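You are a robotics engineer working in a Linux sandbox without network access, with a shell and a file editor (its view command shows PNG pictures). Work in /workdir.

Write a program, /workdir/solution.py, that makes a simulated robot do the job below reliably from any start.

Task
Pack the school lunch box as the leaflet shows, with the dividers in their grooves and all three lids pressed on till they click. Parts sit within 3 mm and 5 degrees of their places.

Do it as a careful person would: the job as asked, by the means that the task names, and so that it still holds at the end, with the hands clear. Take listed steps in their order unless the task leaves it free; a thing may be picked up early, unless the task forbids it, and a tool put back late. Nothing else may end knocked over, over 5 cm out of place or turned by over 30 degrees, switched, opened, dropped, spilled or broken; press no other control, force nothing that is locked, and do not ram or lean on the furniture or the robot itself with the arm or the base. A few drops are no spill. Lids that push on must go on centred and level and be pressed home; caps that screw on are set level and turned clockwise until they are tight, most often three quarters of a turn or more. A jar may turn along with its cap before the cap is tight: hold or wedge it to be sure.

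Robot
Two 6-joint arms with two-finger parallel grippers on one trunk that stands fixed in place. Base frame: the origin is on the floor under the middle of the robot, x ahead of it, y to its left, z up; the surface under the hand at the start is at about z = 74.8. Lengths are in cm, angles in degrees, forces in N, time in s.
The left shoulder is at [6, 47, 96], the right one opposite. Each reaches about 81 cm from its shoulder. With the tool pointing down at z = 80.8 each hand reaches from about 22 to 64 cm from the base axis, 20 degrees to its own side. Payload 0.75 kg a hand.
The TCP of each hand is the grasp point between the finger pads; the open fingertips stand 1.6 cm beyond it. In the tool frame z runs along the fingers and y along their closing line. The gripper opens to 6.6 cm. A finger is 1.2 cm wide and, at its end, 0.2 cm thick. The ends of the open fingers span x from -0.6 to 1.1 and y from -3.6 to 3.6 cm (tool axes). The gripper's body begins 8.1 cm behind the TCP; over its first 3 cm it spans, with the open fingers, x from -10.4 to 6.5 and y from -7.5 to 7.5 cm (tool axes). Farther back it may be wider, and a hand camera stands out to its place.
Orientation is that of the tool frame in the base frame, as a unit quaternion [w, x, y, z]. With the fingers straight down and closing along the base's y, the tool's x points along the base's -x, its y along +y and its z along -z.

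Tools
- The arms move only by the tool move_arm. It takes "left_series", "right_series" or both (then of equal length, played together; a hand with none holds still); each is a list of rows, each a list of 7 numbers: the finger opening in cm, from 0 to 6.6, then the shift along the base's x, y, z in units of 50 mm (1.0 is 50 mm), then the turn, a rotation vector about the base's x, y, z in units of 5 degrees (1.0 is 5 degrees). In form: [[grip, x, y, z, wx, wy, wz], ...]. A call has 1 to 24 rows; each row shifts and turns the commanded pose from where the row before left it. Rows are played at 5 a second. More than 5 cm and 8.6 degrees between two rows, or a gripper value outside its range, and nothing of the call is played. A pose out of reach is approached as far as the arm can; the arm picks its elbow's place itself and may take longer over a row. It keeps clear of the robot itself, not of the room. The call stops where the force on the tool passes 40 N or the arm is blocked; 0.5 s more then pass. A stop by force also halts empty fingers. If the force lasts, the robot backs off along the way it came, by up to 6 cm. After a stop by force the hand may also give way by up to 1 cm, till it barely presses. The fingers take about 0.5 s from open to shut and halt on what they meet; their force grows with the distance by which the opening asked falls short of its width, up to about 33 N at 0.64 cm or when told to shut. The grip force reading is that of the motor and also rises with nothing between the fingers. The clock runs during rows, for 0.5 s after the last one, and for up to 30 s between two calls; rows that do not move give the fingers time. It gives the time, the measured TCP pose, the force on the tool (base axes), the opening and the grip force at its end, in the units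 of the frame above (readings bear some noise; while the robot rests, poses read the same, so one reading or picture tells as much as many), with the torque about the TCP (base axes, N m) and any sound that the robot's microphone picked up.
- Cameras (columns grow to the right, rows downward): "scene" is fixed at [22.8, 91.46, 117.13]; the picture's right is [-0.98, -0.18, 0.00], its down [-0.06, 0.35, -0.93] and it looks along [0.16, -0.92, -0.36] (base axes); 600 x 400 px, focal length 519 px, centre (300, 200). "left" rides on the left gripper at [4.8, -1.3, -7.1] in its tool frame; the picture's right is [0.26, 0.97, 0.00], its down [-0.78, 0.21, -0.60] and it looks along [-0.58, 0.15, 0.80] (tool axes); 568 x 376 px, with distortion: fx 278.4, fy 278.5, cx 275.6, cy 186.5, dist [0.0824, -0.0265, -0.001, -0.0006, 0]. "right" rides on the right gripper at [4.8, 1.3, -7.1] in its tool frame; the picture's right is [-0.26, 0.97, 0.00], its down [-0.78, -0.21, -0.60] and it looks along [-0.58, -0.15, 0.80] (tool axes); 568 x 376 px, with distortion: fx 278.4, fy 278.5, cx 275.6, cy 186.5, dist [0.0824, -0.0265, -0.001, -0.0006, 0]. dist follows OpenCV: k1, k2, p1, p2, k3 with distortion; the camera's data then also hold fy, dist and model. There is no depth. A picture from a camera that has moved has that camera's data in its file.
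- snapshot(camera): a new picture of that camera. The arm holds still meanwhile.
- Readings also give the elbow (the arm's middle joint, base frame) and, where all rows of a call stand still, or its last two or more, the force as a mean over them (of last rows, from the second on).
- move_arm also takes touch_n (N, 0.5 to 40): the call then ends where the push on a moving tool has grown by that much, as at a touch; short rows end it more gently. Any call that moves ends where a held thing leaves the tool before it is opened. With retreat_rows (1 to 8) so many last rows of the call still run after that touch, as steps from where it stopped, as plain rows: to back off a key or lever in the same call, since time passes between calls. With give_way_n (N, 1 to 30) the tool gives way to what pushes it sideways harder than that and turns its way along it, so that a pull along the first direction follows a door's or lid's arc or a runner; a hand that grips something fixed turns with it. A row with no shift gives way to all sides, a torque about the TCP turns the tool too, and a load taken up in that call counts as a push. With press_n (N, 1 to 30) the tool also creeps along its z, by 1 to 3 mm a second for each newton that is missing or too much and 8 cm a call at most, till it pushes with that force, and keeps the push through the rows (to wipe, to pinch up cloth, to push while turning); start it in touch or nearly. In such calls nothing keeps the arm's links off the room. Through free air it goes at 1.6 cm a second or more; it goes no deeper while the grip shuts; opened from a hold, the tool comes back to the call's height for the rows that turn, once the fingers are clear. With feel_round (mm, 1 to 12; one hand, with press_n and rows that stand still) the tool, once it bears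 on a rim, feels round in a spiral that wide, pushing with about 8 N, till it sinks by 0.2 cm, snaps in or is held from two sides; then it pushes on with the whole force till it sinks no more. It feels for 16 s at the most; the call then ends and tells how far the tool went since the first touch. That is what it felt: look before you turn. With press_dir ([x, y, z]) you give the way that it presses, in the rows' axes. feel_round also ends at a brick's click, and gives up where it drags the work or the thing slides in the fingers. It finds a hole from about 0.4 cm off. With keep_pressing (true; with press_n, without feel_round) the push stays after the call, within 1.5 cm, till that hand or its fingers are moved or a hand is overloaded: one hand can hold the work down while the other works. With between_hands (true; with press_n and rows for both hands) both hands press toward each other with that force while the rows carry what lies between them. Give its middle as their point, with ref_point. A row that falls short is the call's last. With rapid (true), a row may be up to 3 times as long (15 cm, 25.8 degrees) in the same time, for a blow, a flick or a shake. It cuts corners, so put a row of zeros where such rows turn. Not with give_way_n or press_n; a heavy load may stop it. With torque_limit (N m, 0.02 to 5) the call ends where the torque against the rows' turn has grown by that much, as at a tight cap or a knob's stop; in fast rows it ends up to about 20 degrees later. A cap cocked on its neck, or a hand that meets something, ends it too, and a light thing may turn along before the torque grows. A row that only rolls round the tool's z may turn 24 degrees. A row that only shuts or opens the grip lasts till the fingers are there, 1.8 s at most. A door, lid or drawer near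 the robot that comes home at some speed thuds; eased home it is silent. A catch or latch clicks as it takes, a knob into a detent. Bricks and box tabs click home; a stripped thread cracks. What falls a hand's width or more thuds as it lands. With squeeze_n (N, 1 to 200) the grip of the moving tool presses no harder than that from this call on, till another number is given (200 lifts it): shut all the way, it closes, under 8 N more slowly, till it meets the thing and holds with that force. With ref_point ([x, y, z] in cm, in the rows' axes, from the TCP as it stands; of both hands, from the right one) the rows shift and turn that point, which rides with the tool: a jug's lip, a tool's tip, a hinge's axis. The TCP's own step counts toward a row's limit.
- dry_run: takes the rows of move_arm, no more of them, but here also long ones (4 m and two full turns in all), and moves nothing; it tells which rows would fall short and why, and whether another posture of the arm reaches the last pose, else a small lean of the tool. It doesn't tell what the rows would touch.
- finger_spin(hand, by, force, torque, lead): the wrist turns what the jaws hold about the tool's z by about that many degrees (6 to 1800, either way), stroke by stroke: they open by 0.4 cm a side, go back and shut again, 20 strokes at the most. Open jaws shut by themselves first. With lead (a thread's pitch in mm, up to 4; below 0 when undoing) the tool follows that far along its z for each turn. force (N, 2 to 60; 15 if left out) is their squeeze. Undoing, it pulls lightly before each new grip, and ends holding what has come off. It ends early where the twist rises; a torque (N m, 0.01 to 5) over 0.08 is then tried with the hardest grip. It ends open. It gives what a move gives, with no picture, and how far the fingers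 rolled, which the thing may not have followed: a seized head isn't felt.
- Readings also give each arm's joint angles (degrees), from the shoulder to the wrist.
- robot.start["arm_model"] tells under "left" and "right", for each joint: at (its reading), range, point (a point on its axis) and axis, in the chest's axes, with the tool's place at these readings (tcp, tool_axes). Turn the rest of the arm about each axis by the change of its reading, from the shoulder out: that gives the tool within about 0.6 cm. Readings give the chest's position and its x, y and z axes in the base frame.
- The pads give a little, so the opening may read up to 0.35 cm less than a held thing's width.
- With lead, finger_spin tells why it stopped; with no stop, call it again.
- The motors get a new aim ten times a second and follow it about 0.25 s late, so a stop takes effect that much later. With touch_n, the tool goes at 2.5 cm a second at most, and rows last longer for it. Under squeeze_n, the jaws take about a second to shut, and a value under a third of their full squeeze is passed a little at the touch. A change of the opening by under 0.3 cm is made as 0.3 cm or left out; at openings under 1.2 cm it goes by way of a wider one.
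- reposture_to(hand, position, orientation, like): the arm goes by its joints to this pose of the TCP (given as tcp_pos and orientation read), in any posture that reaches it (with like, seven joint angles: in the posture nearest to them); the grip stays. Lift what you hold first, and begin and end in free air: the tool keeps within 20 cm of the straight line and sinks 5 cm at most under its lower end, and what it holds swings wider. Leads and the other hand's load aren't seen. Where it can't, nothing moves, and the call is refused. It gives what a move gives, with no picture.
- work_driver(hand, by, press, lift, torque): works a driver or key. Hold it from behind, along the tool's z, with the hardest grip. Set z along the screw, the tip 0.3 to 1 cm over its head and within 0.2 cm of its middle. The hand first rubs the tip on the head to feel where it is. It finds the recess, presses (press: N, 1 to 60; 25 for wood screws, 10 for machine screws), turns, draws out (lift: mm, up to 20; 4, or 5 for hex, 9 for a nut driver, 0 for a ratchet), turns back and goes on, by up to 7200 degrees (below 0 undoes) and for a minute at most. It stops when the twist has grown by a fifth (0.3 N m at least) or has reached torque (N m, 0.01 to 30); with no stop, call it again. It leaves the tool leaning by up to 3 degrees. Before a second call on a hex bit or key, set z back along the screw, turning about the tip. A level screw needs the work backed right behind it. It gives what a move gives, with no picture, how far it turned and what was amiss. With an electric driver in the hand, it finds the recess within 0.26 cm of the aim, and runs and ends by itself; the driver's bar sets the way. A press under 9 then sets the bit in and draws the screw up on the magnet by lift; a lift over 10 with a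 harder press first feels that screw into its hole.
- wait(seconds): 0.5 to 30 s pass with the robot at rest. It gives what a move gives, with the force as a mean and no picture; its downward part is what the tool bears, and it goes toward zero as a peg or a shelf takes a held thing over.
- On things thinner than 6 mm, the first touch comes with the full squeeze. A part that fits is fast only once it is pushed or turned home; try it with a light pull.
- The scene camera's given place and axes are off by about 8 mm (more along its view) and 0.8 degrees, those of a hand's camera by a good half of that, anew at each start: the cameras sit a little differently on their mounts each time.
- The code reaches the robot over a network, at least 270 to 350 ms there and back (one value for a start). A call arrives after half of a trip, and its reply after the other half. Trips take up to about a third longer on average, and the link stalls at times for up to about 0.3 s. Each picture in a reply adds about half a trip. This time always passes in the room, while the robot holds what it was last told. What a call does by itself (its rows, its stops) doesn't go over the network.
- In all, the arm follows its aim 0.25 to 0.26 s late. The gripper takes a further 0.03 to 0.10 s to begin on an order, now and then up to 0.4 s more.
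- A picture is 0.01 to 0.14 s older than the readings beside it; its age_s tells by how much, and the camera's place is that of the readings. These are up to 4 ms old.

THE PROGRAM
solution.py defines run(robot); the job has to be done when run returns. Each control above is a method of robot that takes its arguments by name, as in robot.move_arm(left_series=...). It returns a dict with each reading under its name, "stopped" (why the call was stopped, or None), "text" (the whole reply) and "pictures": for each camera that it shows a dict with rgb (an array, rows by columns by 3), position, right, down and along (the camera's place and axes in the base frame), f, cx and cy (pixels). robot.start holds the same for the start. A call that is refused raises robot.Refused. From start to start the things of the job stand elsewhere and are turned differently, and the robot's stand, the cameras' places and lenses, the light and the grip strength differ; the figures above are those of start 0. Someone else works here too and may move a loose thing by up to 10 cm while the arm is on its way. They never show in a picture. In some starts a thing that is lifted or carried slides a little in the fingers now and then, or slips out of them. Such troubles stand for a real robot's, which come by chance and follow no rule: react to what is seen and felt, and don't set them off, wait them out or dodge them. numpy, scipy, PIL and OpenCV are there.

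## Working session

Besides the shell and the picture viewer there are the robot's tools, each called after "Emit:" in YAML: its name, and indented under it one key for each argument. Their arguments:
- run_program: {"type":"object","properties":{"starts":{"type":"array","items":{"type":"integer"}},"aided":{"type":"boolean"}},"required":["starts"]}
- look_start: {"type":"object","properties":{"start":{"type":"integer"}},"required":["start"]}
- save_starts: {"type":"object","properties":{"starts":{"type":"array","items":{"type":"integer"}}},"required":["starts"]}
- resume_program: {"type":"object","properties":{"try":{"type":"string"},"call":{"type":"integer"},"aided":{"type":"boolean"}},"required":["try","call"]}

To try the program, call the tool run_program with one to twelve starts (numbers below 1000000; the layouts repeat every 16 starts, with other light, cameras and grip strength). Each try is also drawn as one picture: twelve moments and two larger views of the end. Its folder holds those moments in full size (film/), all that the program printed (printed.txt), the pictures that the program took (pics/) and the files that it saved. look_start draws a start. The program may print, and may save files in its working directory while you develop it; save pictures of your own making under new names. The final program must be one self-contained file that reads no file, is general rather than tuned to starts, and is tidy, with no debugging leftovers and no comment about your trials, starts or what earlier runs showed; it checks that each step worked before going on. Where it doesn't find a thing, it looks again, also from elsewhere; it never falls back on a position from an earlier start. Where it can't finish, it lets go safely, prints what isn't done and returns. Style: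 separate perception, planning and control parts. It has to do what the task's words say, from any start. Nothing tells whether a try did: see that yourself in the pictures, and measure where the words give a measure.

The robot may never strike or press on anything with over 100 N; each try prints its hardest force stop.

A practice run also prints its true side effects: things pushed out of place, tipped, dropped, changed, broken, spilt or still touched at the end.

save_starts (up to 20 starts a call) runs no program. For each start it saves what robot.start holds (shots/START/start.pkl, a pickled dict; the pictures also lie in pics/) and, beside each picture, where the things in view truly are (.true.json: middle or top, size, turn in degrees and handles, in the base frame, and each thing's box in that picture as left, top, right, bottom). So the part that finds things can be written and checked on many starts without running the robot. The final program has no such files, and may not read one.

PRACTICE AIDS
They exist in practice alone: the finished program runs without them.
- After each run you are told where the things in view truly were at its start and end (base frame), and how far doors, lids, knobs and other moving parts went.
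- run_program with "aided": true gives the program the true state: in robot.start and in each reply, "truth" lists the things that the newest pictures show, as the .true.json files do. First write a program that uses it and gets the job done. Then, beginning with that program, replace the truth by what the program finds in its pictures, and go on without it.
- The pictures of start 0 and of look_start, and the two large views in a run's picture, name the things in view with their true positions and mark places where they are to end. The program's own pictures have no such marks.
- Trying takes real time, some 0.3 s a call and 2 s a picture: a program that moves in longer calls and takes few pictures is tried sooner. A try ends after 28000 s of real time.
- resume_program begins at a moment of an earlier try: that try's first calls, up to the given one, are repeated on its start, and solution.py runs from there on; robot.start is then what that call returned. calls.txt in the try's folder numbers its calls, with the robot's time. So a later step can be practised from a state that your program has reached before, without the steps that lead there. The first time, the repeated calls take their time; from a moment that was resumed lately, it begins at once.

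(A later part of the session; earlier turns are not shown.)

```bash
cd /workdir && cat dev/core1.py dev/kin0.py dev/base0.py dev/cam.py dev/mont.py
```

```text
import sys
exec(open('/workdir/src/a_geometry.py').read())
class Picture:
    def __init__(self, data):
        self.rgb = np.asarray(data["rgb"])[..., :3].astype(np.float32)
        self.focal = np.array([data["f"], data.get("fy", data["f"])], float)
        self.centre = np.array([data["cx"], data["cy"]], float) - 0.5
        self.lens = np.array(data.get("dist", np.zeros(5)), float)
        u, _, vt = np.linalg.svd(np.stack([data["right"], data["down"], data["along"]], 1))
        self.given = pose(data["position"], u @ vt)
        self.masks = {}
        self.smooth = cv2.GaussianBlur(self.rgb, (0, 0), 0.8)
    def pixels(self, points):
        flat = points[..., :2] / np.maximum(points[..., 2:], 0.05)
        x, y = flat[..., 0], flat[..., 1]
        k1, k2, p1, p2, _ = self.lens
        r2 = np.minimum(x * x + y * y, 2.5)
        gain = 1 + k1 * r2 + k2 * r2 * r2
        bent = np.stack([x * gain + 2 * p1 * x * y + p2 * (r2 + 2 * x * x),
                         y * gain + 2 * p2 * x * y + p1 * (r2 + 2 * y * y)], -1)
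        return bent * self.focal + self.centre
    def rays(self, pixels):
        pixels = np.asarray(pixels, float)
        flat = (pixels - self.centre) / self.focal
        for _ in range(4):
            rays = np.concatenate([flat, np.ones_like(flat[..., :1])], -1)
            flat = flat + (pixels - self.pixels(rays)) / self.focal / 1.04
        return np.concatenate([flat, np.ones_like(flat[..., :1])], -1)
    def mask(self, colour):
        if colour not in self.masks:
            self.masks[colour] = COLOURS[colour](self.smooth).astype(np.float32)
        return self.masks[colour]
def sample(image, pixels):
    return map_coordinates(image, [pixels[..., 1], pixels[..., 0]], order=1, mode="nearest")
def teal(x):
    r,g,b=x[...,0],x[...,1],x[...,2]
    return ((np.minimum(g,b*1.15)-r)/(g+12)>0.2)&(b<g*1.35)&(g>18)
def dark(x): return (x.max(2)<100)&(x.max(2)-x.min(2)<14+.15*x.max(2))
COLOURS={'teal':teal,'dark':dark}
def hidden(rays, depths, screens):
    result = np.zeros(rays.shape[:-1], bool)
    for to_screen, solids in screens:
        origin, directions = to_screen[:3, 3], rays @ to_screen[:3, :3].T
        for solid in solids: result |= solid.entry(origin, directions) < depths
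    return result
def outline(picture, solids, seen_at, screens, spacing=4.0):
    points, tangents = [], []
    for solid in solids:
        corners = apply(seen_at, solid.corners)
        flat = corners[:, :2] / np.maximum(corners[:, 2:], 0.5)
        order = cv2.convexHull(flat.astype(np.float32), returnPoints=False).ravel()
        a, b = order, np.roll(order, -1)
        keep=(corners[a,2]>0.5)&(corners[b,2]>0.5); a,b=a[keep],b[keep]
        if not len(a): continue
        lengths = np.linalg.norm(flat[a] - flat[b], axis=1) * picture.focal[0]
        ends = np.cumsum(lengths)
        at = np.arange(spacing / 2, ends[-1], spacing)
        edge = np.searchsorted(ends, at)
        share = 1 - (ends[edge] - at) / lengths[edge]
        a, b = a[edge], b[edge]
        share = share * corners[a, 2] / (share * corners[a, 2] + (1 - share) * corners[b, 2])
        along = solid.corners[b] - solid.corners[a]
        points.append(solid.corners[a] + share[:, None] * along); tangents.append(along)
    if not points: return np.zeros((0,3)),np.zeros((0,2)),np.zeros((0,2))
    return visible(picture,np.vstack(points),np.vstack(tangents),solids,seen_at,screens)
def visible(picture,points,tangents,solids,seen_at,screens,margin=4):
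    seen = apply(seen_at, points)
    pixels = picture.pixels(seen)
    along = picture.pixels(apply(seen_at, points + 1e-3 * tangents)) - pixels
    normals = np.c_[along[:, 1], -along[:, 0]] / (np.linalg.norm(along, axis=1, keepdims=True)+1e-12)
    size = np.array(picture.rgb.shape[1::-1])
    keep = ((pixels > 3) & (pixels < size - 4)).all(1)
    points, seen, pixels, normals = points[keep], seen[keep], pixels[keep], normals[keep]
    outside = picture.rays(pixels[:, None] + normals[:, None] * np.array([0.7, 3])[:, None])
    keep = ~hidden(outside, np.inf, [(inverse(seen_at), solids)]).any(1)
    points, seen, pixels, normals = points[keep], seen[keep], pixels[keep], normals[keep]
    around = picture.rays(pixels[:, None] + margin*np.array([[1, 0], [-1, 0], [0, 1], [0, -1]]))
    keep = ~hidden(around, seen[:, 2:] - 0.15, screens).any(1)
    return points[keep], pixels[keep], normals[keep]
def find_edges(picture, colour, pixels, normals, reach):
    offsets = np.arange(-reach - 3, reach + 3.01)
    inside = sample(picture.mask(colour), pixels[:, None] + normals[:, None] * offsets[:, None])
    count = len(offsets) - 6
    drop = sum(inside[:, k:k + count] - inside[:, 6 - k:6 - k + count] for k in range(3)) / 3
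    best = np.argmax(drop - 0.3 * np.abs(offsets[3:-3]) / reach, 1)
    found = drop[np.arange(len(best)), best] > 0.55
    edge = offsets[3:-3][best]
    across = np.arange(-3, 3.01, 0.5)
    tangents = np.c_[-normals[:, 1], normals[:, 0]]
    for _ in range(2):
        spots = (pixels[:, None, None] + (normals[:, None] * (edge[:, None] + across)[..., None])[:, :, None]
                 + tangents[:, None, None] * np.array([-1.2, 0, 1.2])[:, None])
        shades = np.stack([sample(picture.rgb[..., c], spots).mean(2) for c in range(3)], -1)
        near, far = shades[:, 1:4].mean(1), shades[:, -4:-1].mean(1)
        contrast = (near - far)[:, None]
        cover = ((shades - far[:, None]) * contrast).sum(-1) / ((contrast ** 2).sum(-1) + 1e-6)
        edge = edge + np.clip(np.clip(cover, 0, 1)[:, 2:-2].sum(1) / 2 - 2.25, -1, 1)
    return found, edge
def jac(picture,seen_at,points,normals):
    base=picture.pixels(apply(seen_at,points))
    return np.stack([((picture.pixels(apply(seen_at@nudge(e*1e-3),points))-base)*normals).sum(1)*1e3 for e in np.eye(6)],1)
def fit(picture,colour,sampler,prior,cov,reaches=(24,16,10,6,4,3,3),noise=0.5,start=None):
    info=np.linalg.inv(cov); step=np.zeros(6) if start is None else start.copy()
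    for reach in reaches:
        T=prior@nudge(step); points,pixels,normals=sampler(T)
        found,edge=find_edges(picture,colour,pixels,normals,reach)
        n=len(points); points,pixels,normals,edge=points[found],pixels[found],normals[found],edge[found]
        J=jac(picture,T,points,normals); d=np.zeros(6); scale=max(reach/4,noise*1.5)
        for k in range(6):
            e=edge-J@d; sc=scale*(3 if k<2 else 1); w=1/(1+(e/sc)**2)**2/(scale**2)*0.3
            H=J.T@(J*w[:,None]); d=np.linalg.solve(H+info,J.T@(w*edge)-info@step)
        step=step_of(nudge(step)@nudge(d))
    return dict(step=step,T=prior@nudge(step),H=H,n=n,good=int((np.abs(e)<1.5).sum()),e=e,points=points,uv=pixels+normals*edge[:,None],normals=normals)
def mount(side):
    s=1 if side=='left' else -1
    r=np.array([.2565*s,.9665,0]);a=np.array([-.5762,.1530*s,.8028]);a/=np.linalg.norm(a);r-=a*(r@a);r/=np.linalg.norm(r)
    return pose([4.8,-1.3*s,-7.05],np.stack([r,np.cross(a,r),a],1))
FL=np.array([[.96,0,1.6],[-.07,0,1.6],[-1.57,.38,-3],[.96,.07,1.6],[1.91,1.96,-3]])
def finger_lines(w):
    P=[];Tn=[]
    for sg in (1,-1):
        V=FL.copy(); V[:,1]=sg*(V[:,1]+w/2)
        for a,b,ts in [(0,1,np.linspace(.25,.75,8)),(1,2,np.linspace(.05,.8,24)),(4,3,np.linspace(.45,.95,20))]:
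            P.append(V[a]+ts[:,None]*(V[b]-V[a])); Tn.append(np.tile((V[b]-V[a])*-sg,(len(ts),1)))
    return np.vstack(P),np.vstack(Tn)
def fingers(w):
    out=[]
    for sg in (1,-1):
        for V in ([[.96,0,1.6],[-.07,0,1.6],[.96,.07,1.6],[-.07,.07,1.6],[-2.39,.59,-5.5],[2.45,.5,-5.5],[2.1,2.35,-3.9],[-1.9,2.35,-3.9]],
                  list(itertools.product([-2,3.05],[.1,2.9],[-5.15,-7.5]))+[[2.1,2.9,-4.3],[2.1,.1,-4.3]]):
            V=np.array(V,float); V[:,1]=sg*(V[:,1]+w/2); out.append(Solid(V))
    return out
def calib(pics,side,w=6.61):
    P,Tn=finger_lines(w); prior=inverse(mount(side)); cov=np.diag(np.r_[.4,.4,.55,.3,.3,.3]**2)
    out=[fit(p,'dark',lambda T:visible(p,P,Tn,[],T,[]),prior,cov,(30,20,12,6,4,3,3)) for p in pics]
    return out
def boxsolids(d=(10.7,7.7,4.6,11.2,8.2,3.6,.5)):
    a,b,h,fa,fb,fz,r=d
    return [Solid(oblong(b,a,h,r),oblong(b,a,0.15,r),oblong(b-.15,a-.15,0,r)),Solid(oblong(fb,fa,fz,.1),oblong(fb,fa,fz-.2,.1))]
import numpy as np
from scipy.spatial.transform import Rotation as Rot
def rv(w): return Rot.from_rotvec(np.asarray(w,float),degrees=True).as_matrix()
def vr(R): return Rot.from_matrix(R).as_rotvec(degrees=True)
def q2R(q): return Rot.from_quat([q[1],q[2],q[3],q[0]]).as_matrix()
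LU,LF,LT,BEND=30.594,30.0,19.99,11.31
def Ax(a): return rv([a,0,0])
def Ay(a): return rv([0,a,0])
def Az(a): return rv([0,0,a])
SH={'left':np.array([6,47,96.]),'right':np.array([6,-47,96.])}
def own(side,q7):
    s=-1 if side=='left' else 1
    return np.array([s*q7[0],q7[1],q7[3],s*q7[4],q7[5],s*q7[6]])
def fk(side,q):
    R=Az(q[0]); e=SH[side]+R@Ay(q[1]+BEND)@[0,0,LU]; R=R@Ay(q[1]+q[2]); w=e+R@[0,0,LF]
    R=R@Az(q[3])@Ay(q[4])@Az(q[5]); return w+R@[0,0,LT],R
def ik(side,p,R):
    w=p-R[:,2]*LT-SH[side]; d=np.linalg.norm(w); az=np.degrees(np.arctan2(w[1],w[0]))
    c=np.clip((d*d-LU**2-LF**2)/(2*LU*LF),-1,1); b=np.arccos(c)
    up=np.degrees(np.arctan2(np.hypot(w[0],w[1]),w[2])-np.arctan2(LF*np.sin(b),LU+LF*c))
    q1,q2=up-BEND,np.degrees(b)+BEND
    M=(Az(az)@Ay(q1+q2)).T@R
    return np.array([az,q1,q2,*np.degrees([np.arctan2(M[1,2],M[0,2]),np.arccos(np.clip(M[2,2],-1,1)),np.arctan2(M[2,1],-M[2,0])])])
import numpy as np, pickle, os, time
from scipy.spatial.transform import Rotation as Rot
import cv2

DOWN = np.array([[-1.,0,0],[0,1,0],[0,0,-1]])
def q2R(q): return Rot.from_quat([q[1],q[2],q[3],q[0]]).as_matrix()
def Rz(a): return Rot.from_euler('z',a,degrees=True).as_matrix()
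def Ry(a): return Rot.from_euler('y',a,degrees=True).as_matrix()
def Rx(a): return Rot.from_euler('x',a,degrees=True).as_matrix()
LOG=[]
def log(tag,r,**kw):
    LOG.append(dict(tag=tag,r=r,**kw))
def dump():
    pickle.dump(LOG,open('log.pkl','wb'))
class Arm:
    def __init__(s,robot,side):
        s.robot,s.side=robot,side
        r=robot.start; s.r=r
        s.p=np.array(r[side+'_tcp_pos'],float); s.R=q2R(r[side+'_orientation']); s.g=min(6.6,r[side+'_gripper_width'])
    def meas(s): return np.array(s.r[s.side+'_tcp_pos']), q2R(s.r[s.side+'_orientation'])
    def goto(s,p=None,R=None,g=None,step=3.0,astep=8,hold=0,**kw):
        p=s.p if p is None else np.array(p,float); R=s.R if R is None else R
        if g is not None: s.g=g
        d=p-s.p; w=Rot.from_matrix(R@s.R.T).as_rotvec(degrees=True)
        n=int(max(1,np.ceil(np.linalg.norm(d)/step),np.ceil(np.linalg.norm(w)/astep)))
        rows=[[s.g,*(d/n/5),*(w/n/5)]]*n+[[s.g,0,0,0,0,0,0]]*hold
        for i in range(0,len(rows),24):
            s.r=s.robot.move_arm(**{s.side+'_series':[list(map(float,x)) for x in rows[i:i+24]]},**kw)
        s.p,s.R=p,R
        mp,mR=s.meas()
        print(s.side,'t',s.r['t'],'cmd',np.round(p,2),'err',np.round(mp-p,2),np.round(Rot.from_matrix(mR@R.T).as_rotvec(degrees=True),2),'F',s.r[s.side+'_ft_force'],'g',s.r[s.side+'_gripper_width'],s.r['stopped'],list(s.r.get('pictures',{})))
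        log('move',{k:v for k,v in s.r.items() if k!='pictures'},side=s.side,p=p,R=R)
        return s.r
    def snap(s,cam=None,tag='snap'):
        r=s.robot.snapshot(camera=cam or s.side); log(tag,r,side=s.side,last={k:v for k,v in s.r.items() if k!='pictures'}); return r
SH={'left':np.array([6,47,96.]),'right':np.array([6,-47,96.])}
def wrist_r(side,p,R): return np.linalg.norm(np.array(p)-20*R[:,2]-SH[side])
def tool(yaw,tilt): return Rz(yaw)@Ry(-tilt)@DOWN
def campose(side,target,dist,yaw,tilt,px=(276,110)):
    """tool pose so that target shows at pixel px, at the distance dist"""
    s=1 if side=='left' else -1
    R=tool(yaw,tilt)
    right=np.array([.26*s,.97,0]);down=np.array([-.78,.21*s,-.6]);along=np.array([-.58,.15*s,.8])
    d=along+right*(px[0]-276)/278+down*(px[1]-186)/278; d/=np.linalg.norm(d)
    p=np.array(target)-R@(np.array([4.8,-1.3*s,-7.1])+d*dist)
    return p,R
def T(robot,name): return [t for t in robot.start['truth'] if t['name']==name]
def shot(A,target,dist,yaw,tilt,tag,px=(276,110),g=None):
    p,R=campose(A.side,target,dist,yaw,tilt,px)
    w=wrist_r(A.side,p,R)
    if w>58.5 or p[2]<82.5: print('skip',tag,w,p); return
    A.goto(p,R,g=g); A.snap(tag=tag)
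import numpy as np, cv2, pickle, json
def proj(c,P):
    P=np.asarray(P,float); d=P-np.asarray(c['position'])
    x=d@np.asarray(c['right']); y=d@np.asarray(c['down']); z=d@np.asarray(c['along'])
    x=x/z;y=y/z
    if 'dist' in c:
        k1,k2,p1,p2,k3=c['dist']; r2=x*x+y*y; f=1+k1*r2+k2*r2*r2+k3*r2**3
        x,y=x*f+2*p1*x*y+p2*(r2+2*x*x), y*f+p1*(r2+2*y*y)+2*p2*x*y
    return np.stack([c['cx']+c['f']*x,c['cy']+c.get('fy',c['f'])*y],-1)
def rays(c,uv):
    uv=np.asarray(uv,float).reshape(-1,1,2)
    K=np.array([[c['f'],0,c['cx']],[0,c.get('fy',c['f']),c['cy']],[0,0,1]])
    n=cv2.undistortPoints(uv,K,np.array(c.get('dist',[0,0,0,0,0]),float)).reshape(-1,2)
    d=n[:,:1]*np.asarray(c['right'])+n[:,1:]*np.asarray(c['down'])+np.asarray(c['along'])
    return d/np.linalg.norm(d,axis=1,keepdims=True)
def onplane(c,uv,z):
    d=rays(c,uv); o=np.asarray(c['position']); return o+d*((z-o[2])/d[:,2])[:,None]
def truth(s):
    th={}
    for c in ['scene','right','left']:
        for t in json.load(open(f'/workdir/shots/{s}/pics/000_{c}.true.json'))['things']:
            th[(t['name'],tuple(t['centre']))]=t
    return list(th.values())
def start(s): return pickle.load(open(f'/workdir/shots/{s}/start.pkl','rb'))
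def warp(c,o,u,v,w,h):
    U,V=np.meshgrid(np.arange(w)/w,np.arange(h)/h)
    P=np.asarray(o)+U[...,None]*np.asarray(u)+V[...,None]*np.asarray(v)
    m=proj(c,P).astype(np.float32)
    return cv2.remap(c['rgb'],m[...,0],m[...,1],cv2.INTER_CUBIC)
import sys,pickle,numpy as np,cv2
from PIL import Image
def mont(ims,cols,out,scale=1,labels=None):
    ims=[cv2.resize(np.ascontiguousarray(i),None,fx=scale,fy=scale,interpolation=cv2.INTER_CUBIC if scale>1 else cv2.INTER_AREA) if scale!=1 else np.ascontiguousarray(i).copy() for i in ims]
    h=max(i.shape[0] for i in ims);w=max(i.shape[1] for i in ims)
    M=np.zeros((h*((len(ims)+cols-1)//cols),w*cols,3),np.uint8)
    for k,i in enumerate(ims):
        if labels: cv2.putText(i,str(labels[k]),(4,i.shape[0]-6),0,0.55,(255,0,255),2)
        M[k//cols*h:k//cols*h+i.shape[0],k%cols*w:k%cols*w+i.shape[1]]=i
    Image.fromarray(M).save(out)
def snaps(run):
    return [dict(l,c=list(l['r']['pictures'].values())[0]) for l in pickle.load(open(f'/workdir/runs/{run}/log.pkl','rb')) if l['r'].get('pictures')]
if __name__=='__main__':
    S=snaps(sys.argv[1]); idx=eval(sys.argv[2]); cols=int(sys.argv[3]); sc=float(sys.argv[4]) if len(sys.argv)>4 else 1
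    idx=[i for i in idx if i<len(S)]
    mont([S[i]['c']['rgb'] for i in idx],cols,'/workdir/view/a.png',sc,[f"{i} {S[i]['tag']}" for i in idx])
```

```bash
cd /workdir && rm view/res3.pkl && cat truths.txt | head -120; cat solution.py; python3 dev/mont.py 004_start1 "range(0,12)" 3
```

```text
== start 0 [32.07, 15.08, 106.51] [38.95, -15.09, 96.67] [ 22.8   91.46 117.13] [ 0.1646 -0.9184 -0.3599] [0.01, -0.01, 96.01]
    chocolate muffin   [41.6, -30.5, 78.3] [5.4, 5.4, 4.7] -90.0 0 {}
    freezer block      [57.5, -20.4, 76.8] [5.4, 13.6, 1.6] 0.0 0 {}
    grey snack board   [46.2, -26.2, 75.4] [27.0, 29.0, 1.2] -90.0 0 {}
    long divider       [34.7, 38.8, 78.0] [0.8, 14.9, 4.1] 0.0 0 {}
    long divider       [39.0, 38.8, 78.0] [0.8, 14.9, 4.1] 0.0 0 {}
    lunch box lid      [51.4, 33.8, 78.5] [22.3, 16.3, 5.0] -90.0 0 {}
    purple pot lid     [31.0, -27.2, 76.4] [5.7, 5.7, 1.2] 133.0 21 {}
    purple snack pot   [49.0, -16.4, 78.5] [5.5, 5.5, 5.0] -90.0 0 {}
    sandwich quarter   [33.2, -6.5, 76.2] [5.2, 6.2, 2.8] 9.0 0 {}
    sandwich quarter   [35.2, -36.7, 77.4] [5.2, 6.2, 2.8] -90.0 0 {}
    satsuma            [41.6, -21.9, 78.0] [5.4, 5.4, 4.1] -90.0 0 {}
    short divider      [34.4, 24.6, 78.0] [0.3, 6.6, 4.1] 0.0 0 {}
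    short divider      [38.7, 24.6, 78.0] [0.3, 6.6, 4.1] 0.0 0 {}
    teal lunch box     [46.2, 3.8, 77.1] [22.4, 16.4, 4.6] -90.0 0 {}
    yellow pot lid     [49.0, -36.0, 76.6] [5.7, 5.7, 1.2] -90.0 0 {}
    yellow snack pot   [49.0, -26.2, 78.5] [5.5, 5.5, 5.0] -90.0 0 {}
== start 1 [34.57, 23.63, 103.65] [34.06, -9.61, 99.46] [ 22.23 101.07 112.88] [ 0.1736 -0.9343 -0.3114] [-0.01, -0.01, 95.99]
    chocolate muffin   [32.3, -16.7, 78.3] [5.4, 5.4, 4.7] -159.0 0 {}
    freezer block      [56.5, -10.6, 76.8] [5.4, 13.6, 1.6] 0.0 0 {}
    grey snack board   [45.2, -16.4, 75.4] [27.0, 29.0, 1.2] -90.0 0 {}
    long divider       [34.7, 48.8, 78.0] [0.8, 14.9, 4.1] 0.0 0 {}
    long divider       [39.0, 48.8, 78.0] [0.8, 14.9, 4.1] 0.0 0 {}
    lunch box lid      [51.4, 43.8, 78.5] [22.3, 16.3, 5.0] -90.0 0 {}
    purple pot lid     [56.6, -26.2, 76.6] [5.7, 5.7, 1.2] -90.0 0 {}
    purple snack pot   [48.0, -6.6, 78.5] [5.5, 5.5, 5.0] -90.0 0 {}
    sandwich quarter   [30.5, -31.3, 77.1] [5.2, 6.2, 2.8] 174.0 17 {}
    sandwich quarter   [31.6, -3.4, 77.4] [5.2, 6.2, 2.8] -43.0 0 {}
    satsuma            [40.6, -12.1, 78.0] [5.4, 5.4, 4.1] -90.0 0 {}
    short divider      [34.4, 34.6, 78.0] [0.3, 6.6, 4.1] 0.0 0 {}
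    short divider      [38.7, 34.6, 78.0] [0.3, 6.6, 4.1] 0.0 0 {}
    teal lunch box     [46.2, 13.8, 77.1] [22.4, 16.4, 4.6] -90.0 0 {}
    yellow pot lid     [48.1, -26.2, 76.6] [5.7, 5.7, 1.2] -90.0 0 {}
    yellow snack pot   [48.0, -16.4, 78.5] [5.5, 5.5, 5.0] -90.0 0 {}
== start 2 [27.57, 9.14, 107.1] [43.98, -25.12, 98.92] [  6.29  89.43 121.1 ] [ 0.407  -0.8317 -0.3776] [0.01, -0.0, 95.99]
    chocolate muffin   [38.6, -15.1, 78.3] [5.4, 5.4, 4.7] 20.0 0 {}
    freezer block      [62.5, -20.4, 76.8] [5.4, 13.6, 1.6] 0.0 0 {}
    grey snack board   [51.2, -26.2, 75.4] [27.0, 29.0, 1.2] -90.0 0 {}
    long divider       [39.2, 40.6, 78.0] [0.8, 14.9, 4.1] -2.0 0 {}
    long divider       [43.5, 40.4, 78.0] [0.8, 14.9, 4.1] -2.0 0 {}
    lunch box lid      [55.8, 35.1, 78.5] [22.3, 16.3, 5.0] -92.0 0 {}
    purple pot lid     [62.5, -36.0, 76.6] [5.7, 5.7, 1.2] -90.0 0 {}
    purple snack pot   [54.0, -16.4, 78.5] [5.5, 5.5, 5.0] -90.0 0 {}
    sandwich quarter   [37.8, -36.7, 77.4] [5.2, 6.2, 2.8] -94.0 0 {}
    sandwich quarter   [38.6, -23.9, 77.4] [5.2, 6.2, 2.8] -31.0 0 {}
    satsuma            [36.7, 4.9, 76.8] [5.4, 5.4, 4.1] 58.0 0 {}
    short divider      [38.6, 26.4, 78.0] [0.3, 6.6, 4.1] -2.0 0 {}
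    short divider      [42.9, 26.3, 78.0] [0.3, 6.6, 4.1] -2.0 0 {}
    teal lunch box     [51.2, 3.8, 77.1] [22.4, 16.4, 4.6] -90.0 0 {}
    yellow pot lid     [54.0, -36.0, 76.6] [5.7, 5.7, 1.2] -90.0 0 {}
    yellow snack pot   [54.0, -26.2, 78.5] [5.5, 5.5, 5.0] -90.0 0 {}
== start 3 [38.9, 15.34, 96.64] [31.78, -15.68, 107.85] [  3.93 -84.28 110.49] [ 0.4344  0.8523 -0.2914] [0.0, 0.01, 95.99]
    chocolate muffin   [33.5, -23.6, 78.3] [5.4, 5.4, 4.7] -140.0 0 {}
    freezer block      [57.5, -20.4, 76.8] [5.4, 13.6, 1.6] 0.0 0 {}
    long divider       [34.1, 39.1, 78.0] [0.8, 14.9, 4.1] -2.0 0 {}
    long divider       [38.4, 39.0, 78.0] [0.8, 14.9, 4.1] -2.0 0 {}
    lunch box lid      [50.7, 33.7, 78.5] [22.3, 16.3, 5.0] -92.0 0 {}
    purple pot lid     [57.5, -36.0, 76.6] [5.7, 5.7, 1.2] -90.0 0 {}
    purple snack pot   [31.1, 2.3, 77.3] [5.5, 5.5, 5.0] -95.0 0 {}
    sandwich quarter   [31.4, -41.3, 76.9] [5.2, 6.2, 2.8] -99.0 18 {}
    sandwich quarter   [35.2, -15.7, 77.4] [5.2, 6.2, 2.8] -90.0 0 {}
    satsuma            [41.6, -21.9, 78.0] [5.4, 5.4, 4.1] -90.0 0 {}
    short divider      [33.5, 24.9, 78.0] [0.3, 6.6, 4.1] -2.0 0 {}
    short divider      [37.8, 24.8, 78.0] [0.3, 6.6, 4.1] -2.0 0 {}
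    teal lunch box     [46.2, 3.8, 77.1] [22.4, 16.4, 4.6] -90.0 0 {}
    white draining boa [45.5, 33.8, 76.0] [27.0, 29.0, 2.4] -92.0 0 {}
    yellow pot lid     [49.0, -36.0, 76.6] [5.7, 5.7, 1.2] -90.0 0 {}
    yellow snack pot   [49.0, -26.2, 78.5] [5.5, 5.5, 5.0] -90.0 0 {}
== start 4 [28.41, 5.92, 104.28] [30.76, -17.58, 108.87] [ 17.76  95.96 114.15] [ 0.2187 -0.9263 -0.3069] [0.01, 0.0, 96.01]
    chocolate muffin   [32.7, -7.7, 77.1] [5.4, 5.4, 4.7] 171.0 0 {}
    freezer block      [57.5, -20.4, 76.8] [5.4, 13.6, 1.6] 0.0 0 {}
    grey snack board   [46.2, -26.2, 75.4] [27.0, 29.0, 1.2] -90.0 0 {}
    long divider       [34.1, 40.5, 78.0] [0.8, 14.9, 4.1] 1.0 0 {}
    long divider       [38.4, 40.6, 78.0] [0.8, 14.9, 4.1] 1.0 0 {}
    lunch box lid      [51.0, 35.9, 78.5] [22.3, 16.3, 5.0] -89.0 0 {}
    purple pot lid     [57.5, -36.0, 76.6] [5.7, 5.7, 1.2] -90.0 0 {}
    purple snack pot   [49.0, -16.4, 78.5] [5.5, 5.5, 5.0] -90.0 0 {}
    sandwich quarter   [35.2, -36.7, 77.4] [5.2, 6.2, 2.8] -90.0 0 {}
    sandwich quarter   [35.2, -15.7, 77.4] [5.2, 6.2, 2.8] -90.0 0 {}
    satsuma            [32.8, -26.1, 78.0] [5.4, 5.4, 4.1] 17.0 0 {}
    short divider      [34.2, 26.3, 78.0] [0.3, 6.6, 4.1] 1.0 0 {}
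    short divider      [38.5, 26.4, 78.0] [0.3, 6.6, 4.1] 1.0 0 {}
    teal lunch box     [46.2, 3.8, 77.1] [22.4, 16.4, 4.6] -90.0 0 {}
    yellow pot lid     [49.0, -36.0, 76.6] [5.7, 5.7, 1.2] -90.0 0 {}
    yellow snack pot   [49.0, -26.2, 78.5] [5.5, 5.5, 5.0] -90.0 0 {}
== start 5 [33.19, 12.28, 101.04] [32.14, -14.91, 104.18] [ 16.17  94.71 111.67] [ 0.2199 -0.9315 -0.2898] [-0.0, 0.0, 96.0]
    chocolate muffin   [40.8, -31.6, 78.3] [5.4, 5.4, 4.7] -87.0 0 {}
    freezer block      [56.2, -20.8, 76.8] [5.4, 13.6, 1.6] 3.0 0 {}
    grey snack board   [45.2, -27.1, 75.4] [27.0, 29.0, 1.2] -87.0 0 {}
    long divider       [34.7, 38.8, 78.0] [0.8, 14.9, 4.1] 0.0 0 {}
    long divider       [39.0, 38.8, 78.0] [0.8, 14.9, 4.1] 0.0 0 {}
    lunch box lid      [51.4, 33.8, 78.5] [22.3, 16.3, 5.0] -90.0 0 {}
    purple pot lid     [56.9, -36.4, 76.6] [5.7, 5.7, 1.2] -87.0 0 {}
    purple snack pot   [47.6, -17.2, 78.5] [5.5, 5.5, 5.0] -87.0 0 {}
    sandwich quarter   [31.0, -14.8, 77.4] [5.2, 6.2, 2.8] -8.0 0 {}
    sandwich quarter   [34.7, -38.1, 77.4] [5.2, 6.2, 2.8] -87.0 0 {}
    satsuma            [28.7, -30.5, 77.0] [5.4, 5.4, 4.1] 156.0 22 {}
    short divider      [34.4, 24.6, 78.0] [0.3, 6.6, 4.1] 0.0 0 {}
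    short divider      [38.7, 24.6, 78.0] [0.3, 6.6, 4.1] 0.0 0 {}
    teal lunch box     [46.2, 3.8, 77.1] [22.4, 16.4, 4.6] -90.0 0 {}
    yellow pot lid     [48.4, -36.8, 76.6] [5.7, 5.7, 1.2] -87.0 0 {}
    yellow snack pot   [48.0, -27.0, 78.5] [5.5, 5.5, 5.0] -87.0 0 {}
== start 6 [32.69, 13.68, 101.01] [26.22, -12.31, 109.27] [ 20.4   91.14 124.06] [ 0.1838 -0.8755 -0.447 ] [0.01, -0.02, 95.99]
    chocolate muffin   [41.6, -30.5, 78.3] [5.4, 5.4, 4.7] -90.0 0 {}
    freezer block      [57.5, -20.4, 76.8] [5.4, 13.6, 1.6] 0.0 0 {}
    long divider       [33.8, 41.2, 78.0] [0.8, 14.9, 4.1] 3.0 0 {}
    long divider       [38.1, 41.4, 78.0] [0.8, 14.9, 4.1] 3.0 0 {}
    lunch box lid      [50.8, 37.0, 78.5] [22.3, 16.3, 5.0] -87.0 0 {}
    purple pot lid     [57.5, -36.0, 76.6] [5.7, 5.7, 1.2] -90.0 0 {}
    purple snack pot   [49.0, -16.4, 78.5] [5.5, 5.5, 5.0] -90.0 0 {}
    sandwich quarter   [32.7, -39.5, 77.4] [5.2, 6.2, 2.8] 34.0 0 {}
    sandwich quarter   [33.4, -12.9, 77.4] [5.2, 6.2, 2.8] 52.0 0 {}
    satsuma            [33.7, -23.9, 78.0] [5.4, 5.4, 4.1] -122.0 0 {}
    short divider      [34.2, 27.0, 78.0] [0.3, 6.6, 4.1] 3.0 0 {}
    short divider      [38.5, 27.2, 78.0] [0.3, 6.6, 4.1] 3.0 0 {}
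    teal lunch box     [46.2, 3.8, 77.1] [22.4, 16.4, 4.6] -90.0 0 {}
    white draining boa [45.6, 36.8, 76.0] [27.0, 29.0, 2.4] -87.0 0 {}
    yellow pot lid     [49.0, -36.0, 76.6] [5.7, 5.7, 1.2] -90.0 0 {}
    yellow snack pot   [49.0, -26.2, 78.5] [5.5, 5.5, 5.0] -90.0 0 {}
== start 7 [32.84, 13.24, 101.61] [42.32, -27.32, 100.91] [ 10.67  93.12 110.97] [ 0.3205 -0.902  -0.2891] [-0.0, 0.0, 96.01]
import numpy as np, pickle, os, time
from scipy.spatial.transform import Rotation as Rot
import cv2

DOWN = np.array([[-1.,0,0],[0,1,0],[0,0,-1]])
def q2R(q): return Rot.from_quat([q[1],q[2],q[3],q[0]]).as_matrix()
def Rz(a): return Rot.from_euler('z',a,degrees=True).as_matrix()
def Ry(a): return Rot.from_euler('y',a,degrees=True).as_matrix()
def Rx(a): return Rot.from_euler('x',a,degrees=True).as_matrix()
LOG=[]
def log(tag,r,**kw):
    LOG.append(dict(tag=tag,r=r,**kw))
def dump():
    pickle.dump(LOG,open('log.pkl','wb'))
class Arm:
    def __init__(s,robot,side):
        s.robot,s.side=robot,side
        r=robot.start; s.r=r
        s.p=np.array(r[side+'_tcp_pos'],float); s.R=q2R(r[side+'_orientation']); s.g=min(6.6,r[side+'_gripper_width'])
    def meas(s): return np.array(s.r[s.side+'_tcp_pos']), q2R(s.r[s.side+'_orientation'])
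    def goto(s,p=None,R=None,g=None,step=3.0,astep=8,hold=0,**kw):
        p=s.p if p is None else np.array(p,float); R=s.R if R is None else R
        if g is not None: s.g=g
        d=p-s.p; w=Rot.from_matrix(R@s.R.T).as_rotvec(degrees=True)
        n=int(max(1,np.ceil(np.linalg.norm(d)/step),np.ceil(np.linalg.norm(w)/astep)))
        rows=[[s.g,*(d/n/5),*(w/n/5)]]*n+[[s.g,0,0,0,0,0,0]]*hold
        for i in range(0,len(rows),24):
            s.r=s.robot.move_arm(**{s.side+'_series':[list(map(float,x)) for x in rows[i:i+24]]},**kw)
        s.p,s.R=p,R
        mp,mR=s.meas()
        print(s.side,'t',s.r['t'],'cmd',np.round(p,2),'err',np.round(mp-p,2),np.round(Rot.from_matrix(mR@R.T).as_rotvec(degrees=True),2),'F',s.r[s.side+'_ft_force'],'g',s.r[s.side+'_gripper_width'],s.r['stopped'],list(s.r.get('pictures',{})))
        log('move',{k:v for k,v in s.r.items() if k!='pictures'},side=s.side,p=p,R=R)
        return s.r
    def snap(s,cam=None,tag='snap'):
        r=s.robot.snapshot(camera=cam or s.side); log(tag,r,side=s.side,last={k:v for k,v in s.r.items() if k!='pictures'}); return r
SH={'left':np.array([6,47,96.]),'right':np.array([6,-47,96.])}
def wrist_r(side,p,R): return np.linalg.norm(np.array(p)-20*R[:,2]-SH[side])
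def tool(yaw,tilt): return Rz(yaw)@Ry(-tilt)@DOWN
def campose(side,target,dist,yaw,tilt,px=(276,110)):
    """tool pose so that target shows at pixel px, at the distance dist"""
    s=1 if side=='left' else -1
    R=tool(yaw,tilt)
    right=np.array([.26*s,.97,0]);down=np.array([-.78,.21*s,-.6]);along=np.array([-.58,.15*s,.8])
    d=along+right*(px[0]-276)/278+down*(px[1]-186)/278; d/=np.linalg.norm(d)
    p=np.array(target)-R@(np.array([4.8,-1.3*s,-7.1])+d*dist)
    return p,R
def T(robot,name): return [t for t in robot.start['truth'] if t['name']==name]
def shot(A,target,dist,yaw,tilt,tag,px=(276,110),g=None):
    p,R=campose(A.side,target,dist,yaw,tilt,px)
    w=wrist_r(A.side,p,R)
    if w>58.5 or p[2]<82.5: print('skip',tag,w,p); return
    A.goto(p,R,g=g); A.snap(tag=tag)
import numpy as np
from scipy.spatial.transform import Rotation as Rot
def rv(w): return Rot.from_rotvec(np.asarray(w,float),degrees=True).as_matrix()
def vr(R): return Rot.from_matrix(R).as_rotvec(degrees=True)
def q2R(q): return Rot.from_quat([q[1],q[2],q[3],q[0]]).as_matrix()
LU,LF,LT,BEND=30.594,30.0,19.99,11.31
def Ax(a): return rv([a,0,0])
def Ay(a): return rv([0,a,0])
def Az(a): return rv([0,0,a])
SH={'left':np.array([6,47,96.]),'right':np.array([6,-47,96.])}
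def own(side,q7):
    s=-1 if side=='left' else 1
    return np.array([s*q7[0],q7[1],q7[3],s*q7[4],q7[5],s*q7[6]])
def fk(side,q):
    R=Az(q[0]); e=SH[side]+R@Ay(q[1]+BEND)@[0,0,LU]; R=R@Ay(q[1]+q[2]); w=e+R@[0,0,LF]
    R=R@Az(q[3])@Ay(q[4])@Az(q[5]); return w+R@[0,0,LT],R
def ik(side,p,R):
    w=p-R[:,2]*LT-SH[side]; d=np.linalg.norm(w); az=np.degrees(np.arctan2(w[1],w[0]))
    c=np.clip((d*d-LU**2-LF**2)/(2*LU*LF),-1,1); b=np.arccos(c)
    up=np.degrees(np.arctan2(np.hypot(w[0],w[1]),w[2])-np.arctan2(LF*np.sin(b),LU+LF*c))
    q1,q2=up-BEND,np.degrees(b)+BEND
    M=(Az(az)@Ay(q1+q2)).T@R
    return np.array([az,q1,q2,*np.degrees([np.arctan2(M[1,2],M[0,2]),np.arccos(np.clip(M[2,2],-1,1)),np.arctan2(M[2,1],-M[2,0])])])
def run(robot):
    rng=np.random.default_rng(1)
    arms={s:Arm(robot,s) for s in ('left','right')}
    b=np.array(T(robot,'teal lunch box')[0]['centre'])
    for side,other,sg in (('left','right',1),('right','left',-1)):
        arms[other].goto([28,-sg*36,103],DOWN)
        A=arms[side]; n=0
        for k in range(2000):
            yaw=-sg*rng.uniform(-10,100); tilt=rng.uniform(-12,28)
            p,R=campose(side,b+[0,0,1],rng.uniform(24,36),yaw,tilt,(276+rng.uniform(-30,30),rng.uniform(100,150)))
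            if wrist_r(side,p,R)>57 or p[2]<86: continue
            A.goto(p,R,step=4.5); r=A.snap(tag='box'); n+=1
            bb=[t for t in r['truth'] if t['name']=='teal lunch box']
            if bb: b=np.array(bb[0]['centre'])
            if n%4==0:
                for d in ([1,1,0],[-1,-1,0]):
                    d=np.array(d)*[1,sg,1]
                    A.goto(p+d*2,rv([0,0,d[0]*8])@R); A.goto(p,R); A.snap(tag='back')
            if n>=12: break
    dump()
```

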